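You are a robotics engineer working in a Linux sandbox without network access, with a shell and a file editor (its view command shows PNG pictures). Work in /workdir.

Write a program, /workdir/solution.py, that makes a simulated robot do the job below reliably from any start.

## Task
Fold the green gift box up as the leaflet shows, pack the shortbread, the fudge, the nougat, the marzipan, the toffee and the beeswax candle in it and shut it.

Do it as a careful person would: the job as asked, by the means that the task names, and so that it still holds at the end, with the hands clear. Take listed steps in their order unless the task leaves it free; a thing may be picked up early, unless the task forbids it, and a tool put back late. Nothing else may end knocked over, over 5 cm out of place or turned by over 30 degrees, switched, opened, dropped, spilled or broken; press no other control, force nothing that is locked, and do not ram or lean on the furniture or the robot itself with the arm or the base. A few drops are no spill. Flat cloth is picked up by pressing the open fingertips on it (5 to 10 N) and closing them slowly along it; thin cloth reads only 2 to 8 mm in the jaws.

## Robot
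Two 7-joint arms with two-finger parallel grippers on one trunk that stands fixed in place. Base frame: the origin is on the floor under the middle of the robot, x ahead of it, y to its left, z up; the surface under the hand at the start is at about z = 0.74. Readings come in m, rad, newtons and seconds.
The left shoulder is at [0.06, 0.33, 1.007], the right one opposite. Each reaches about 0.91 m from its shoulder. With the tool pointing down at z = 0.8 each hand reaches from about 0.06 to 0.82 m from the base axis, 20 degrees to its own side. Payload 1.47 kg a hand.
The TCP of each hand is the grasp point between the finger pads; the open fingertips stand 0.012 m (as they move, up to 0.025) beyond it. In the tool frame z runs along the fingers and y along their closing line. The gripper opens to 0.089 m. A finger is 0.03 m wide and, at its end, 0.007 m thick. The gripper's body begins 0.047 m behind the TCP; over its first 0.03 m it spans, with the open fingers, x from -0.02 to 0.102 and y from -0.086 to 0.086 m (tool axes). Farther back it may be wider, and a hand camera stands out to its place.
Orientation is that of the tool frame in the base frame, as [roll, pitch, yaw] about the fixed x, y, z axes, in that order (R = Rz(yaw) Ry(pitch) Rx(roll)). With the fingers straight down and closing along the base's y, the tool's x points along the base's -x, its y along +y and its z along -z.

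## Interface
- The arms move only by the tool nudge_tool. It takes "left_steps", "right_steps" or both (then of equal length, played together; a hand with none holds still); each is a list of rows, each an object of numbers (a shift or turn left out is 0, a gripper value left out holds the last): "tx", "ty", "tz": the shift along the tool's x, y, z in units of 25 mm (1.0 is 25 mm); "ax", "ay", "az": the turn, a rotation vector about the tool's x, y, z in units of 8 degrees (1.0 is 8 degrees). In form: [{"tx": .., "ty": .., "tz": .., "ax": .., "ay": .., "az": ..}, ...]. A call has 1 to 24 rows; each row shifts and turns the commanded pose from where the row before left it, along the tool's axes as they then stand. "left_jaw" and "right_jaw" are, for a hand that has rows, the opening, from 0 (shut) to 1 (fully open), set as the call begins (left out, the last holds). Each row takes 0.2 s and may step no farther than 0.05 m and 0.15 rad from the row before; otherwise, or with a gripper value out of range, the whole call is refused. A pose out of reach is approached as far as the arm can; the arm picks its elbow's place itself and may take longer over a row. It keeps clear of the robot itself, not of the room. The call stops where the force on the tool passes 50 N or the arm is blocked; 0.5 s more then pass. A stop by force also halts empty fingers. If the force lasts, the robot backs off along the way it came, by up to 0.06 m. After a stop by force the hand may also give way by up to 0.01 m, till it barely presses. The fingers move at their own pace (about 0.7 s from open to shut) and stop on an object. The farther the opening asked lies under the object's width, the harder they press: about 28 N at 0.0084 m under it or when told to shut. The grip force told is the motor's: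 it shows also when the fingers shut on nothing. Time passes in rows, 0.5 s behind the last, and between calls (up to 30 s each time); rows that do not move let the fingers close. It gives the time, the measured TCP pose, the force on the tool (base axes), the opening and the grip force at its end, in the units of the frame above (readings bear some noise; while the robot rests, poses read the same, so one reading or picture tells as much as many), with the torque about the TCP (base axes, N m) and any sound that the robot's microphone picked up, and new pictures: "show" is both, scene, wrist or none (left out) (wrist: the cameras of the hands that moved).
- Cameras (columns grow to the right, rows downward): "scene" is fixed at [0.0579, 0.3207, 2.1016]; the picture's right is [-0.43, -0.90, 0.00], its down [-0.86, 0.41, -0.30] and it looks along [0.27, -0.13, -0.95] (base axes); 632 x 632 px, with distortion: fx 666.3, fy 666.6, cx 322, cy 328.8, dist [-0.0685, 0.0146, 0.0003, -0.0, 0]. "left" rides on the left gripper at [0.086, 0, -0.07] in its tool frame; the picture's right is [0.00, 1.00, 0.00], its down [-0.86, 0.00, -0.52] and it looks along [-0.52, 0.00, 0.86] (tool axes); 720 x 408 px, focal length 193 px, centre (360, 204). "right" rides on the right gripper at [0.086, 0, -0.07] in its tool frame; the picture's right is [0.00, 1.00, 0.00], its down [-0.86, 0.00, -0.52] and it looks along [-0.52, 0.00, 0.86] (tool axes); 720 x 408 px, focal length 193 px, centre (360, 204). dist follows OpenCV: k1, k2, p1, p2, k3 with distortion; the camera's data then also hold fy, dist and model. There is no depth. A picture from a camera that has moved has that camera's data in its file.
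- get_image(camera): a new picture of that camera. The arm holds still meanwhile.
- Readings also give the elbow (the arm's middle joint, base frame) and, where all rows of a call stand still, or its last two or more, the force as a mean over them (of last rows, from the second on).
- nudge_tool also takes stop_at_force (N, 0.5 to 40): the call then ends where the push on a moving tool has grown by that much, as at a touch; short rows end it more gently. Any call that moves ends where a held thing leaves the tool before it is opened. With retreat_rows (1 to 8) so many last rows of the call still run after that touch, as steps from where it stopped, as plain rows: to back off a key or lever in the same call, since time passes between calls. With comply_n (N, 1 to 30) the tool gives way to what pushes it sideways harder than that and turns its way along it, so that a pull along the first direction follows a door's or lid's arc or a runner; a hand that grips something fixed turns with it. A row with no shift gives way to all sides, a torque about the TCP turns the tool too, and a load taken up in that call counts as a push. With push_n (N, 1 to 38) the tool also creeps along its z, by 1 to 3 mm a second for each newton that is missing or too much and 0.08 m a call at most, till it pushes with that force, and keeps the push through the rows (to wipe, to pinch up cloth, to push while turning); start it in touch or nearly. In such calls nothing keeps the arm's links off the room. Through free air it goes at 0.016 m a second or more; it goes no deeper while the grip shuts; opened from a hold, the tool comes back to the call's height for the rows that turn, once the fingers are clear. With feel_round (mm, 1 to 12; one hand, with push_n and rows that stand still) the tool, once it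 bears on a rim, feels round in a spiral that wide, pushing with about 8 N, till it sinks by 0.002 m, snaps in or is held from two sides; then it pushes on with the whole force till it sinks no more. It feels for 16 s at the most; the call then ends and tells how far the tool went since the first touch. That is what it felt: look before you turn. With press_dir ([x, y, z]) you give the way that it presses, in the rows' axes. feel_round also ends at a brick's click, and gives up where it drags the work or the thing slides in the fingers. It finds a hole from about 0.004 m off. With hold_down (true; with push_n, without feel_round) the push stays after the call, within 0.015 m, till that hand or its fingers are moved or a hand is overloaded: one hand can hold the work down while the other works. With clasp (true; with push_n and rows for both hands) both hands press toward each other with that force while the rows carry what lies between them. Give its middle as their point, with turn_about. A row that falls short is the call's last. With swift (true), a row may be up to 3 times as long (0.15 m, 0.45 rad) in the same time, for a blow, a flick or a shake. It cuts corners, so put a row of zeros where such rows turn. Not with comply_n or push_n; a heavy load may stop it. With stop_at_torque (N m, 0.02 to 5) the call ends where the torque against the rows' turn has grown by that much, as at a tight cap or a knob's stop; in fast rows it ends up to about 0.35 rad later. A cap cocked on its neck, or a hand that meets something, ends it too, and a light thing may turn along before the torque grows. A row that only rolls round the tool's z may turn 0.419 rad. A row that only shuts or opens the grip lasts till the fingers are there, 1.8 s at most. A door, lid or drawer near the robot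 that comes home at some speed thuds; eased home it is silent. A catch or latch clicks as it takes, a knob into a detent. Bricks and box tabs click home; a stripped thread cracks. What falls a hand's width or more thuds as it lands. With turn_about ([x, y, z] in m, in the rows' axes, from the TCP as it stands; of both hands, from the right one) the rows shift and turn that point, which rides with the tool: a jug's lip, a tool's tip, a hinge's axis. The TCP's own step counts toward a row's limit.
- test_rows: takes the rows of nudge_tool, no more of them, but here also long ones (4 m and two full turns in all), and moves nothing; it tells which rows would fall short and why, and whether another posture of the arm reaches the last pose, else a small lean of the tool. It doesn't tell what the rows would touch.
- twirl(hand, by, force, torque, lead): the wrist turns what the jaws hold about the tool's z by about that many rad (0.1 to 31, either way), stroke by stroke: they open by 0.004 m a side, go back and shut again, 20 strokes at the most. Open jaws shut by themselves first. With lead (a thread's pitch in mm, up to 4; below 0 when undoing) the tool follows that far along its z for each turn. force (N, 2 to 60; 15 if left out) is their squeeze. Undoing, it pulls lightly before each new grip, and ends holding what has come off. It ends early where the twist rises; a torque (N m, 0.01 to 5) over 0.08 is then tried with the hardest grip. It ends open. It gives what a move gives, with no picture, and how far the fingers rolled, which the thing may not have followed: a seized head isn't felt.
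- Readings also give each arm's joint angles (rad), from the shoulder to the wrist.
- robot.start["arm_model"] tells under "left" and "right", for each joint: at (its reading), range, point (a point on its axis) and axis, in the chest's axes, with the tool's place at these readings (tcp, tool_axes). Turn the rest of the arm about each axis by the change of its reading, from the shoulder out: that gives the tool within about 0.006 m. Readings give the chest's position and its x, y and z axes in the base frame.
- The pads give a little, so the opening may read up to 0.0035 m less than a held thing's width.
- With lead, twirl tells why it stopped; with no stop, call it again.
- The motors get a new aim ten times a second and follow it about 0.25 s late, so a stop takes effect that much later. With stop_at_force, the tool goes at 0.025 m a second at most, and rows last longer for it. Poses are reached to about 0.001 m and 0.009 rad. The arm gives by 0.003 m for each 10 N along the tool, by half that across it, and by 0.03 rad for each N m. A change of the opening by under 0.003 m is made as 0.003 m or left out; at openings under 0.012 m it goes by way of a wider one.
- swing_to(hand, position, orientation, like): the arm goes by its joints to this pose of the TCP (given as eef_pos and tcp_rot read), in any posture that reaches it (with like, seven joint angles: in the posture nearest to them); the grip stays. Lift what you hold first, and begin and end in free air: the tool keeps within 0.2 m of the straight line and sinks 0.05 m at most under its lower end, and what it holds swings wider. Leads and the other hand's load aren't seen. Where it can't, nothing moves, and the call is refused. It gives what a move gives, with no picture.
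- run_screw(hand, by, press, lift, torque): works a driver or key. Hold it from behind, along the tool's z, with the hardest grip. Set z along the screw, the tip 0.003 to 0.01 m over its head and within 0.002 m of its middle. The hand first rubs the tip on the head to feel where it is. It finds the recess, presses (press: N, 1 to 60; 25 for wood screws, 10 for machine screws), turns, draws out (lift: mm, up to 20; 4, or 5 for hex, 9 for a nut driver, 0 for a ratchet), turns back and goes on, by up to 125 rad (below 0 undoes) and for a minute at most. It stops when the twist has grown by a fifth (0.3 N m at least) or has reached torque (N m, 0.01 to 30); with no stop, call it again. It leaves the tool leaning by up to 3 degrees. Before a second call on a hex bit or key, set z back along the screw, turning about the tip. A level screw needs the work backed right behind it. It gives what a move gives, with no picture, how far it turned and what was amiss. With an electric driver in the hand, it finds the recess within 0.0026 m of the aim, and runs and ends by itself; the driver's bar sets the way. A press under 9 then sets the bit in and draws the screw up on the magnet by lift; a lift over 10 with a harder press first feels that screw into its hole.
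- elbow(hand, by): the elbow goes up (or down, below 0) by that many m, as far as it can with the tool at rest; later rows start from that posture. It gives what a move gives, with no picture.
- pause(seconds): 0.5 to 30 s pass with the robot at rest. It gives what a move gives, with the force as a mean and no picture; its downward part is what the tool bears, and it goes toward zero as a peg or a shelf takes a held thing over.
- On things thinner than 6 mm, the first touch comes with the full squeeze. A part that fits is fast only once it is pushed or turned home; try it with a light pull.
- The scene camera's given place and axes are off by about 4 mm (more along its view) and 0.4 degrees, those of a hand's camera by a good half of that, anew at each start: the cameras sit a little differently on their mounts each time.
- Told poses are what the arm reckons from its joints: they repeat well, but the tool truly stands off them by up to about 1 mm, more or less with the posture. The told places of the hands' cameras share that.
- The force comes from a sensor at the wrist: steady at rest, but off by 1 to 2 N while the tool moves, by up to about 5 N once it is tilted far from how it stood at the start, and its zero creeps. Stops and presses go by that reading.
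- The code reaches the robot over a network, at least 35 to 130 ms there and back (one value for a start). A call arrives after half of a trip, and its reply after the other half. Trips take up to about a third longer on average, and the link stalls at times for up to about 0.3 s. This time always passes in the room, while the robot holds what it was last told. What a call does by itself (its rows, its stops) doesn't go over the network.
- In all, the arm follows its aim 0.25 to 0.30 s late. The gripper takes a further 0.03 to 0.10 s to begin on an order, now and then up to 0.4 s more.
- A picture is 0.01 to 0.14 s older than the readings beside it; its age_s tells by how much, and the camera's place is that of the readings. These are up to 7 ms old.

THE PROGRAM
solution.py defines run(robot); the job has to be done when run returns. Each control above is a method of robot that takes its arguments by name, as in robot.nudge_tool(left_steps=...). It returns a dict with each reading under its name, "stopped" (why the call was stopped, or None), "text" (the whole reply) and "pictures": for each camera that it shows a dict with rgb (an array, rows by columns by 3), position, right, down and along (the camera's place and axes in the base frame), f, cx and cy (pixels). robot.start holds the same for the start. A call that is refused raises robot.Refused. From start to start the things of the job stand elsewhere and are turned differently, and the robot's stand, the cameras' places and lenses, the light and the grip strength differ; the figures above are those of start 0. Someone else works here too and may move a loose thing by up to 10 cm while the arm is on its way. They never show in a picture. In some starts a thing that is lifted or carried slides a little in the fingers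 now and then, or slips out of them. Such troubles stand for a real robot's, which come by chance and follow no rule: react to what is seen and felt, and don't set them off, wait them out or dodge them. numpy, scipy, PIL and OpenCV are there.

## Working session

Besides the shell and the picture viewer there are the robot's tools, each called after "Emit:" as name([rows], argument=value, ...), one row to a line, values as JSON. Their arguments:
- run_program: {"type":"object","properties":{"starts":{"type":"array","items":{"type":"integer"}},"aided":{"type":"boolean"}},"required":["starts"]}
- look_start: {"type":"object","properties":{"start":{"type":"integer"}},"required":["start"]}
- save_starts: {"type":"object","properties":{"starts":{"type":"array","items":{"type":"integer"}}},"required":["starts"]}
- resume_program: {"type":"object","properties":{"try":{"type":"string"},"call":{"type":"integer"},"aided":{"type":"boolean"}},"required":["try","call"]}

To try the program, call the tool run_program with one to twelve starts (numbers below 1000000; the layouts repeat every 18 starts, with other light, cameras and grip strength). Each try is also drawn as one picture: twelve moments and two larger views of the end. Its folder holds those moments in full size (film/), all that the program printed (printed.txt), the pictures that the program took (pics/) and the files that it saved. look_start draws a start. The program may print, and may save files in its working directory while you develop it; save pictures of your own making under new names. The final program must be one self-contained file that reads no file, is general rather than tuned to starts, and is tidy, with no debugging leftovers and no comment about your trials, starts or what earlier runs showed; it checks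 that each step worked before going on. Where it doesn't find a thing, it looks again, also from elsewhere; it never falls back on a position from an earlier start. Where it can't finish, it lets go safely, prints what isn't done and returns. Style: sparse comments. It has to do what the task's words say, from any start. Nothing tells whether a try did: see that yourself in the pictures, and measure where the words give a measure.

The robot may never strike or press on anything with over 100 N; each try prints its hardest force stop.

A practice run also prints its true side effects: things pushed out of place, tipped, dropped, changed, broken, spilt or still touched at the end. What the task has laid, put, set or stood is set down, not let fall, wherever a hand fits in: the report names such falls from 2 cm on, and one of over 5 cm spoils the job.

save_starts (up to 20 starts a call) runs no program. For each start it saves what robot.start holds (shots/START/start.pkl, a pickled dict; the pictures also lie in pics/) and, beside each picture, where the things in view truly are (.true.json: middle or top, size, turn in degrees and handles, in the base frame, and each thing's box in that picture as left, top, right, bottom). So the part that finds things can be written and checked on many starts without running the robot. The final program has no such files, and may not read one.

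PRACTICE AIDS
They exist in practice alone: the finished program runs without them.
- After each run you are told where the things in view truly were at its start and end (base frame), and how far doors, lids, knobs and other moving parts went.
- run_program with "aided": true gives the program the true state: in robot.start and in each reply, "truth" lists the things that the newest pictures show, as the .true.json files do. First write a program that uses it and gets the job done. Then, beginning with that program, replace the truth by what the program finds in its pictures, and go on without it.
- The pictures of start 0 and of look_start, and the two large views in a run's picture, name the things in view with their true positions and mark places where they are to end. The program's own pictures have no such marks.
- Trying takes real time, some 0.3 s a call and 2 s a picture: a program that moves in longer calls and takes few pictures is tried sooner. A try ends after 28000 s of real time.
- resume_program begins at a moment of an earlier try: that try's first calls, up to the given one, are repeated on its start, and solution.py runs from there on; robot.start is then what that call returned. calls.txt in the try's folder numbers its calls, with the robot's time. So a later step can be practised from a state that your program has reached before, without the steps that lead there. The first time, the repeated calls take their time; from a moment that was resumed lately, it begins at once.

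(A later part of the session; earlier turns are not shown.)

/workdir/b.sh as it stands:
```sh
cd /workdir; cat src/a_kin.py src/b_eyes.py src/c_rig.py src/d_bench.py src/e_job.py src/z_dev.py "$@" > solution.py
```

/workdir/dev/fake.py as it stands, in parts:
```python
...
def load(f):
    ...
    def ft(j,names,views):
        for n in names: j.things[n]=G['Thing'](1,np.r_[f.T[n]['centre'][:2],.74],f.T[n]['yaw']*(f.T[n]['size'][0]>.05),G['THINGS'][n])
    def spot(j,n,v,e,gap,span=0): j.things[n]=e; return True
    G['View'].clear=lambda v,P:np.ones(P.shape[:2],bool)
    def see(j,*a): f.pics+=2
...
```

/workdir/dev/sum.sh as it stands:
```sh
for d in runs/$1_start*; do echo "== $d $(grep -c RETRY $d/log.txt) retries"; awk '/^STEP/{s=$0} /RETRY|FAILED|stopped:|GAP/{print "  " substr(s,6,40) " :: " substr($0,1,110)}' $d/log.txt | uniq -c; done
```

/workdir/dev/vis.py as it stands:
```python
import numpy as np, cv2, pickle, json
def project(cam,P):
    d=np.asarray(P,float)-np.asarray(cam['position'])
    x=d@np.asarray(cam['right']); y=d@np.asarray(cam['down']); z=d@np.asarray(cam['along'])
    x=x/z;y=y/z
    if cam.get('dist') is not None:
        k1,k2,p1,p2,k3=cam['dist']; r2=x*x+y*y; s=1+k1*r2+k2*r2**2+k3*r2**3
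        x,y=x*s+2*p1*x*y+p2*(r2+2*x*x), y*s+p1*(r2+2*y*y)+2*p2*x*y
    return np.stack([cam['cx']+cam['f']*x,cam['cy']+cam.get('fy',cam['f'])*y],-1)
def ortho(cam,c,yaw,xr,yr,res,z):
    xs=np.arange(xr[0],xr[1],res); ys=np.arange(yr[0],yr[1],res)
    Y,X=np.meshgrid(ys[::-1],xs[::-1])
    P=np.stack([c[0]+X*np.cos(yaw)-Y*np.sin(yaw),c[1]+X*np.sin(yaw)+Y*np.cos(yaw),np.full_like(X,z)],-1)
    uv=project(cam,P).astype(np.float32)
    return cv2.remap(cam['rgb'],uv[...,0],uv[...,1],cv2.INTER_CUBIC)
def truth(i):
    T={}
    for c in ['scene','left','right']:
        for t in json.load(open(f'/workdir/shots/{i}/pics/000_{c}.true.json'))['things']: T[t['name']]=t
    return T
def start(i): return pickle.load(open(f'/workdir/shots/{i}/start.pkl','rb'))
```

```bash
cd /workdir && python - <<'E'
s=open('dev/fake.py').read()
s=s.replace("G['THINGS'][n])\n    def spot","G['THINGS'][n])\n        return j.things\n    def spot")
open('dev/fake.py','w').write(s)
E
export OMP_NUM_THREADS=1; sh b.sh; python dev/fake.py > /tmp/dry_new.txt; diff <(sed 's/cpu=[0-9]* //' /tmp/dry_old.txt) <(sed 's/cpu=[0-9]* //' /tmp/dry_new.txt); grep -o 'cpu=[0-9]*' /tmp/dry_new.txt | tr '\n' ' '; grep -c FAILED /tmp/dry_new.txt; sed -n '/STEP packing the shortbread/,/STEP packing the fudge/p' /tmp/dry/17/log.txt | cut -c1-120
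```

```text
9c9
< 8 t=695 n=297+143 gap=0.016 LRLR|L|R|R|(.45,.11,7)LL|L|L|R|R|R|R|RL|(.45,.04,7)RLR|R|L|R|L|LR|RRRR|RRRR|RR/.22RR|RRRR|RRRR|RRRRR|LLR []
---
> 8 t=687 n=296+143 gap=0.017 LRLR|L|R|R|(.45,.11,7)RL|L|L|R|R|R|R|RL|(.45,.04,7)RLR|R|L|R|L|LR|RRRR|RRRR|RR/.22RR|RRRR|RRRR|RRRRR|LLR []
14c14
< 13 t=722 n=305+147 gap=0.017 LRLR|L|R|R|(.45,.22,9)LL|L|R|R|L|R|R|RL|(.45,.11,9)RLR|R|L|R/.20|L|LR|RRRR|RRRR|RRR/.22R|RRRR|RRRR|RR/.22RRR|LLR []
---
> 13 t=695 n=300+147 gap=0.019 LRLR|L|R|R|(.45,.22,9)RL|L|R|R|L|R|R|RL|(.45,.11,9)RLR|R|L|R/.20|L|LR|RRRR|RRRR|RRR/.22R|RRRR|RRRR|RR/.22RRR|LLR []
cpu=26 cpu=25 cpu=27 cpu=34 cpu=35 cpu=27 cpu=25 cpu=28 cpu=23 cpu=28 cpu=29 cpu=22 cpu=27 cpu=24 cpu=26 cpu=29 cpu=23 cpu=95 0
STEP packing the shortbread ('shortbread',)
arrange right score 1.00 cost 0.00 0 moves 1 -167.0
arrange right score 1.00 cost 0.00 0 moves 1 -167.0
RETRY there is no free way for a hand
arrange right score 1.00 cost 0.00 0 moves 1 -167.0
arrange right score 1.00 cost 0.00 0 moves 1 -167.0
arrange right score 1.00 cost 0.49 0 moves 1 -74.0
#224 grip 0.036 0.030999999999999996 20 t=495.6 r p=[ -23.8 -341.3    7.6] F=[0. 0. 0.]  
straighten right [ 0.81 -0.12 -0.35  2.6  -0.55  0.8   2.14]
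arrange right score 1.00 cost 0.00 0 moves 1 -90.0
#229 set 0.030999999999999996 20 t=509.4 r p=[-52.   28.   10.6] F=[0. 0. 0.]  
STEP packing the fudge ('fudge',)
```

```bash
cd /workdir && grep -B3 'STEP packing the shortbread' runs/084_start318/log.txt | cut -c1-80
```

```text
#377 see () t=582.3 agree=[152.  19.] d=[-0.4  0.4  0.3] base=38 fw=90 wt=88 iw=
#379 ridge t=588.5 r p=[  1.2 -71.7  50.1] F=[-0.1  0.7 36.2]  
#382 see ('base', 'back wall') t=589.9 agree=[101.  19.] d=[-1.5  1.4 -0.3] fw=9
STEP packing the shortbread ('shortbread',)
```

Emit:
run_program(starts=[318,228,309])

```text
start 318: the program ran to its end; ended at 770 s after 483 calls; force stops 1, the hardest at 73 N; side effects: none; picture: runs/085_start318/film.png
truly, at the start (base frame, m): green gift box middle [0.497, 0.208, 0.741], turned -12.0 degrees; shortbread middle [0.459, -0.217, 0.75], turned -113.0 degrees; green gift box inside top [0.498, 0.209, 0.743], turned -12.0 degrees; fudge middle [0.636, -0.121, 0.75], turned -25.0 degrees; nougat middle [0.522, -0.073, 0.75], turned 42.0 degrees; marzipan middle [0.622, -0.041, 0.749], turned 75.0 degrees; toffee middle [0.447, -0.083, 0.749], turned -173.0 degrees; beeswax candle middle [0.578, -0.196, 0.75], turned 88.0 degrees; green gift box front wall middle [0.477, 0.109, 0.741], turned to -0.0 degrees (shut 90.0, open 0.0); green gift box wall top middle [0.471, 0.082, 0.741], turned to -0.0 degrees (shut 90.0, open 0.0); green gift box left front ear middle [0.358, 0.132, 0.741], turned to -0.0 degrees (shut 90.0, open 0.0); green gift box inner wall middle [0.466, 0.056, 0.741], turned to -0.0 degrees (shut 90.0, open 0.0); green gift box left side middle [0.379, 0.232, 0.741], turned to -0.0 degrees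 (shut 90.0, open 0.0); green gift box right front ear middle [0.594, 0.083, 0.741], turned to -0.0 degrees (shut 90.0, open 0.0); green gift box right side middle [0.615, 0.183, 0.741], turned to 0.0 degrees (shut 90.0, open 0.0); green gift box back wall middle [0.518, 0.306, 0.741], turned to -0.0 degrees (shut 90.0, open 0.0)
truly, at the end (base frame, m): orange charging lead middle [0.499, -0.336, 0.742]; green gift box wall top middle [0.48, -0.022, 0.79], turned to 88.1 degrees (shut 90.0, open 0.0); red charging lead middle [0.508, -0.436, 0.742]; green gift box front wall middle [0.481, -0.026, 0.766], turned to 89.4 degrees (shut 90.0, open 0.0); orange flat plug middle [0.595, -0.304, 0.745], turned -85.0 degrees; green gift box inner wall middle [0.48, -0.019, 0.766], turned to 91.1 degrees (shut 90.0, open 0.0); green gift box lid flap middle [0.48, -0.014, 0.771], turned to 87.4 degrees (shut 90.0, open 0.0); orange round plug middle [0.6, -0.35, 0.746], turned -85.0 degrees; green gift box left side middle [0.378, 0.043, 0.766], turned to 89.4 degrees (shut 90.0, open 0.0); green gift box left lid wing middle [0.384, 0.047, 0.772], turned to 95.1 degrees (shut 90.0, open 0.0); green gift box right front ear middle [0.548, -0.017, 0.766], turned to 89.6 degrees (shut 90.0, open 0.0); red flat plug middle [0.604, -0.404, 0.745], turned -85.0 degrees; green gift box lid middle [0.474, 0.058, 0.79], turned to 92.1 degrees (shut 90.0, open 0.0); red round plug middle [0.609, -0.449, 0.746], turned -85.0 degrees; yellow flat plug middle [0.614, -0.503, 0.745], turned -85.0 degrees; green gift box right lid wing middle [0.565, 0.063, 0.772], turned to 92.4 degrees (shut 90.0, open 0.0)
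truly, parts that move: green gift box front wall turns from 90 (shut) to 0 (open) degrees: -0 at the start, -0 to 90.8 on the way, 89.4 at the end; green gift box wall top turns from 90 (shut) to 0 (open) degrees: -0 at the start, -0 to 91.7 on the way, 88.1 at the end; green gift box left front ear turns from 90 (shut) to 0 (open) degrees: -0 at the start, -70.2 to 158.7 on the way, 89.6 at the end; green gift box inner wall turns from 90 (shut) to 0 (open) degrees: -0 at the start, -2.4 to 125.2 on the way, 91.1 at the end; green gift box left side turns from 90 (shut) to 0 (open) degrees: -0 at the start, -0 to 158.4 on the way, 89.4 at the end; green gift box right front ear turns from 90 (shut) to 0 (open) degrees: -0 at the start, -63 to 157.8 on the way, 89.6 at the end; green gift box right side turns from 90 (shut) to 0 (open) degrees: 0 at the start, 0 to 156.3 on the way, 89.4 at the end; green gift box back wall turns from 90 (shut) to 0 (open) degrees: -0 at the start, -0.3 to 90.5 on the way, 87.3 at the end

start 228: the program ran to its end; ended at 748 s after 458 calls; force stops 0; side effects: none; picture: runs/085_start228/film.png
truly, at the start (base frame, m): green gift box middle [0.497, 0.208, 0.741], turned -12.0 degrees; shortbread middle [0.459, -0.217, 0.75], turned -113.0 degrees; green gift box inside top [0.498, 0.209, 0.743], turned -12.0 degrees; fudge middle [0.636, -0.121, 0.75], turned -25.0 degrees; nougat middle [0.522, -0.073, 0.75], turned 42.0 degrees; marzipan middle [0.622, -0.041, 0.749], turned 75.0 degrees; toffee middle [0.447, -0.083, 0.749], turned -173.0 degrees; beeswax candle middle [0.578, -0.196, 0.75], turned 88.0 degrees; green gift box back wall middle [0.518, 0.306, 0.741], turned to -0.0 degrees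 (shut 90.0, open 0.0); green gift box front wall middle [0.477, 0.109, 0.741], turned to -0.0 degrees (shut 90.0, open 0.0); green gift box left side middle [0.379, 0.232, 0.741], turned to -0.0 degrees (shut 90.0, open 0.0); green gift box wall top middle [0.471, 0.082, 0.741], turned to -0.0 degrees (shut 90.0, open 0.0); green gift box right side middle [0.615, 0.183, 0.741], turned to 0.0 degrees (shut 90.0, open 0.0); green gift box left back ear middle [0.4, 0.33, 0.741], turned to 0.0 degrees (shut 90.0, open 0.0); green gift box left front ear middle [0.358, 0.132, 0.741], turned to -0.0 degrees (shut 90.0, open 0.0); green gift box inner wall middle [0.466, 0.056, 0.741], turned to -0.0 degrees (shut 90.0, open 0.0)
truly, at the end (base frame, m): green gift box middle [0.479, 0.056, 0.741], turned 5.0 degrees; orange charging lead middle [0.499, -0.336, 0.742]; green gift box wall top middle [0.486, -0.017, 0.79], turned to 87.3 degrees (shut 90.0, open 0.0); red charging lead middle [0.508, -0.436, 0.742]; orange flat plug middle [0.595, -0.304, 0.745], turned -85.0 degrees; green gift box front wall middle [0.486, -0.021, 0.766], turned to 89.4 degrees (shut 90.0, open 0.0); green gift box inner wall middle [0.486, -0.014, 0.766], turned to 91.9 degrees (shut 90.0, open 0.0); green gift box lid flap middle [0.485, -0.009, 0.771], turned to 87.4 degrees (shut 90.0, open 0.0); orange round plug middle [0.6, -0.35, 0.746], turned -85.0 degrees; green gift box left side middle [0.383, 0.047, 0.766], turned to 89.2 degrees (shut 90.0, open 0.0); green gift box left lid wing middle [0.389, 0.051, 0.772], turned to 95.3 degrees (shut 90.0, open 0.0); red flat plug middle [0.604, -0.404, 0.745], turned -85.0 degrees; green gift box right front ear middle [0.553,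 -0.011, 0.766], turned to 89.6 degrees (shut 90.0, open 0.0); green gift box lid middle [0.479, 0.063, 0.79], turned to 92.1 degrees (shut 90.0, open 0.0); red round plug middle [0.609, -0.449, 0.746], turned -85.0 degrees; yellow flat plug middle [0.614, -0.503, 0.745], turned -85.0 degrees
truly, parts that move: green gift box back wall turns from 90 (shut) to 0 (open) degrees: -0 at the start, -0.1 to 90.5 on the way, 87.3 at the end; green gift box front wall turns from 90 (shut) to 0 (open) degrees: -0 at the start, -0 to 91 on the way, 89.4 at the end; green gift box left side turns from 90 (shut) to 0 (open) degrees: -0 at the start, -0 to 157.8 on the way, 89.2 at the end; green gift box wall top turns from 90 (shut) to 0 (open) degrees: -0 at the start, -0 to 88.9 on the way, 87.3 at the end; green gift box right side turns from 90 (shut) to 0 (open) degrees: 0 at the start, 0 to 158.1 on the way, 89.2 at the end; green gift box left back ear turns from 90 (shut) to 0 (open) degrees: 0 at the start, -68.3 to 172 on the way, 89.4 at the end; green gift box left front ear turns from 90 (shut) to 0 (open) degrees: -0 at the start, -68.3 to 158.8 on the way, 89.6 at the end; green gift box inner wall turns from 90 (shut) to 0 (open) degrees: -0 at the start, -0 to 125.6 on the way, 91.9 at the end

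start 309: the program ran to its end; ended at 832 s after 489 calls; force stops 0; side effects: none; picture: runs/085_start309/film.png
truly, at the start (base frame, m): green gift box middle [0.421, 0.12, 0.741], turned 6.0 degrees; shortbread middle [0.309, -0.157, 0.75], turned 174.0 degrees; green gift box inside top [0.421, 0.122, 0.743], turned 6.0 degrees; fudge middle [0.313, -0.075, 0.75], turned -84.0 degrees; nougat middle [0.259, -0.07, 0.75], turned -96.0 degrees; marzipan middle [0.376, -0.163, 0.749], turned 100.0 degrees; toffee middle [0.414, -0.238, 0.749], turned -97.0 degrees; beeswax candle middle [0.287, -0.229, 0.75], turned 101.0 degrees; orange flat plug middle [0.403, -0.343, 0.745], turned -95.0 degrees; orange round plug middle [0.4, -0.389, 0.746], turned -95.0 degrees; red flat plug middle [0.395, -0.443, 0.745], turned -95.0 degrees; brushroll leaflet middle [0.652, -0.2, 0.873], turned 85.0 degrees; orange charging lead middle [0.303, -0.358, 0.742]; red round plug middle [0.392, -0.488, 0.746], turned -95.0 degrees; green gift box back wall middle [0.411, 0.221, 0.741], turned to -0.0 degrees (shut 90.0, open 0.0); green gift box right side middle [0.541, 0.132, 0.741], turned to 0.0 degrees (shut 90.0, open 0.0)
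truly, at the end (base frame, m): orange flat plug middle [0.403, -0.343, 0.745], turned -95.0 degrees; orange charging lead middle [0.303, -0.358, 0.742]; orange round plug middle [0.4, -0.389, 0.746], turned -95.0 degrees; red flat plug middle [0.395, -0.443, 0.745], turned -95.0 degrees; red charging lead middle [0.295, -0.458, 0.742]; green gift box wall top middle [0.453, 0.004, 0.79], turned to 87.7 degrees (shut 90.0, open 0.0); red round plug middle [0.392, -0.488, 0.746], turned -95.0 degrees; green gift box front wall middle [0.453, 0.0, 0.766], turned to 89.4 degrees (shut 90.0, open 0.0); green gift box inner wall middle [0.453, 0.007, 0.766], turned to 91.5 degrees (shut 90.0, open 0.0); green gift box lid flap middle [0.452, 0.012, 0.771], turned to 87.4 degrees (shut 90.0, open 0.0); brushroll leaflet middle [0.654, -0.201, 0.873], turned 85.0 degrees; green gift box right front ear middle [0.52, 0.011, 0.766], turned to 89.6 degrees (shut 90.0, open 0.0); yellow flat plug middle [0.387, -0.542, 0.745], turned -95.0 degrees; green gift box left side middle [0.349, 0.067, 0.766], turned to 89.2 degrees (shut 90.0, open 0.0); green gift box lid middle [0.445, 0.084, 0.79], turned to 92.1 degrees (shut 90.0, open 0.0); green gift box right lid wing middle [0.536, 0.09, 0.772], turned to 92.2 degrees (shut 90.0, open 0.0)
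truly, parts that move: green gift box back wall turns from 90 (shut) to 0 (open) degrees: -0 at the start, -0.1 to 90.5 on the way, 87.3 at the end; green gift box right side turns from 90 (shut) to 0 (open) degrees: 0 at the start, 0 to 158 on the way, 89.2 at the end; green gift box front wall turns from 90 (shut) to 0 (open) degrees: -0 at the start, -0 to 91.1 on the way, 89.4 at the end; green gift box right back ear turns from 90 (shut) to 0 (open) degrees: 0 at the start, -68.9 to 172 on the way, 89.4 at the end; green gift box right lid wing turns from 90 (shut) to 0 (open) degrees: 0 at the start, 0 to 165.8 on the way, 92.2 at the end; green gift box lid turns from 90 (shut) to 0 (open) degrees: 0 at the start, 0 to 92.1 on the way, 92.1 at the end; green gift box lid flap turns from 90 (shut) to 0 (open) degrees: 0 at the start, 0 to 102.5 on the way, 87.4 at the end; green gift box left lid wing turns from 90 (shut) to 0 (open) degrees: 0 at the start, 0 to 167 on the way, 92.7 at the end
```

```bash
cd /workdir && sh dev/sum.sh 085 2>&1 | cut -c1-220 | head -120
```

```text
== runs/085_start228 0 retries
      1   packing the nougat ('nougat',) ::    stopped: stopped in row 9 (right hand): the force on the tool changed by as much as was asked; the commande
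== runs/085_start309 2 retries
      1   packing the shortbread ('shortbread',) :: RETRY None
      1   packing the fudge ('fudge',) ::    stopped: stopped in row 9 (right hand): the force on the tool changed by as much as was asked; the commande
      1   packing the toffee ('toffee',) ::    stopped: stopped in row 6 (right hand): the held thing left the tool; the commanded pose is now the measure
      1   packing the toffee ('toffee',) :: RETRY None
== runs/085_start318 1 retries
      1   raising the front wall () :: RETRY None
      1   locking the front wall () ::    stopped: stopped in row 5 (right hand): the held thing left the tool; the commanded pose is now the measure
      1   locking the front wall () ::    stopped: stopped in row 3 (left hand): the force on the tool passed its limit at 73 N (the readings are fro
      1   packing the shortbread ('shortbread',) ::    stopped: stopped in row 9 (right hand): the force on the tool changed by as much as was asked; the commande
```

```bash
cd /workdir && ls; ls tries 2>/dev/null | tail -5; cat dev/sum.sh; cat dev/lib.py | head -60; wc -l src/*
```

```text
__pycache__
b.sh
dev
fin.sh
hist.pkl
log.txt
pics
runs
shots
solution.py
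src
start0
for d in runs/$1_start*; do echo "== $d $(grep -c RETRY $d/log.txt) retries"; awk '/^STEP/{s=$0} /RETRY|FAILED|stopped:|GAP/{print "  " substr(s,6,40) " :: " substr($0,1,110)}' $d/log.txt | uniq -c; done
import sys,os,glob; sys.path.insert(0,'/workdir/dev')
import numpy as np
np.set_printoptions(precision=3,suppress=True,linewidth=220)
for _f in sorted(glob.glob('/workdir/src/[ab]*.py')): exec(compile(open(_f).read(),_f,'exec'))
from vis import start, truth
def overlay(box,state,view,S=2):
    im=cv2.resize(np.uint8(view.picture['rgb']),None,fx=S,fy=S,interpolation=cv2.INTER_CUBIC)
    panel,_,px,n,d=box.edges(state,view); off,plain=view.find_edges(px,n,8)
    for p,o,pl,dd in zip(px,off,plain,d):
        c=(0,255,255) if abs(o)<1.3+0.0012*view.f/dd else (255,0,0) if pl else (255,255,0)
        cv2.circle(im,tuple(np.round(((p+.5)*S-.5)*8).astype(int)),int(5*S+2),c,-1,cv2.LINE_AA,3)
    return im

import pickle
from PIL import Image
def hist(run):
    out=[]
    with open(f'/workdir/runs/{run}/hist.pkl','rb') as f:
        while True:
            try: out.append(pickle.load(f))
            except EOFError: return out
def picmap(run):
    calls=[int(l.split()[0]) for l in open(f'/workdir/runs/{run}/calls.txt') if 'get_image' in l]
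    pics=[p for p in sorted(glob.glob(f'/workdir/runs/{run}/pics/*.png'),key=lambda p:int(os.path.basename(p).split('_')[0])) if not os.path.basename(p).startswith('000')]
    return dict(zip(calls,pics))
def load_views(run,rec,pm=None):
    pm=pm or picmap(run)
    return [View(h,dict(c,rgb=np.array(Image.open(pm[n]).convert('RGB'))),rec[7][h],rec[8][h]) for h,n,c in rec[3]]
  161 src/a_kin.py
  346 src/b_eyes.py
  272 src/c_rig.py
  337 src/d_bench.py
  576 src/e_job.py
  101 src/z_dev.py
 1793 total
```

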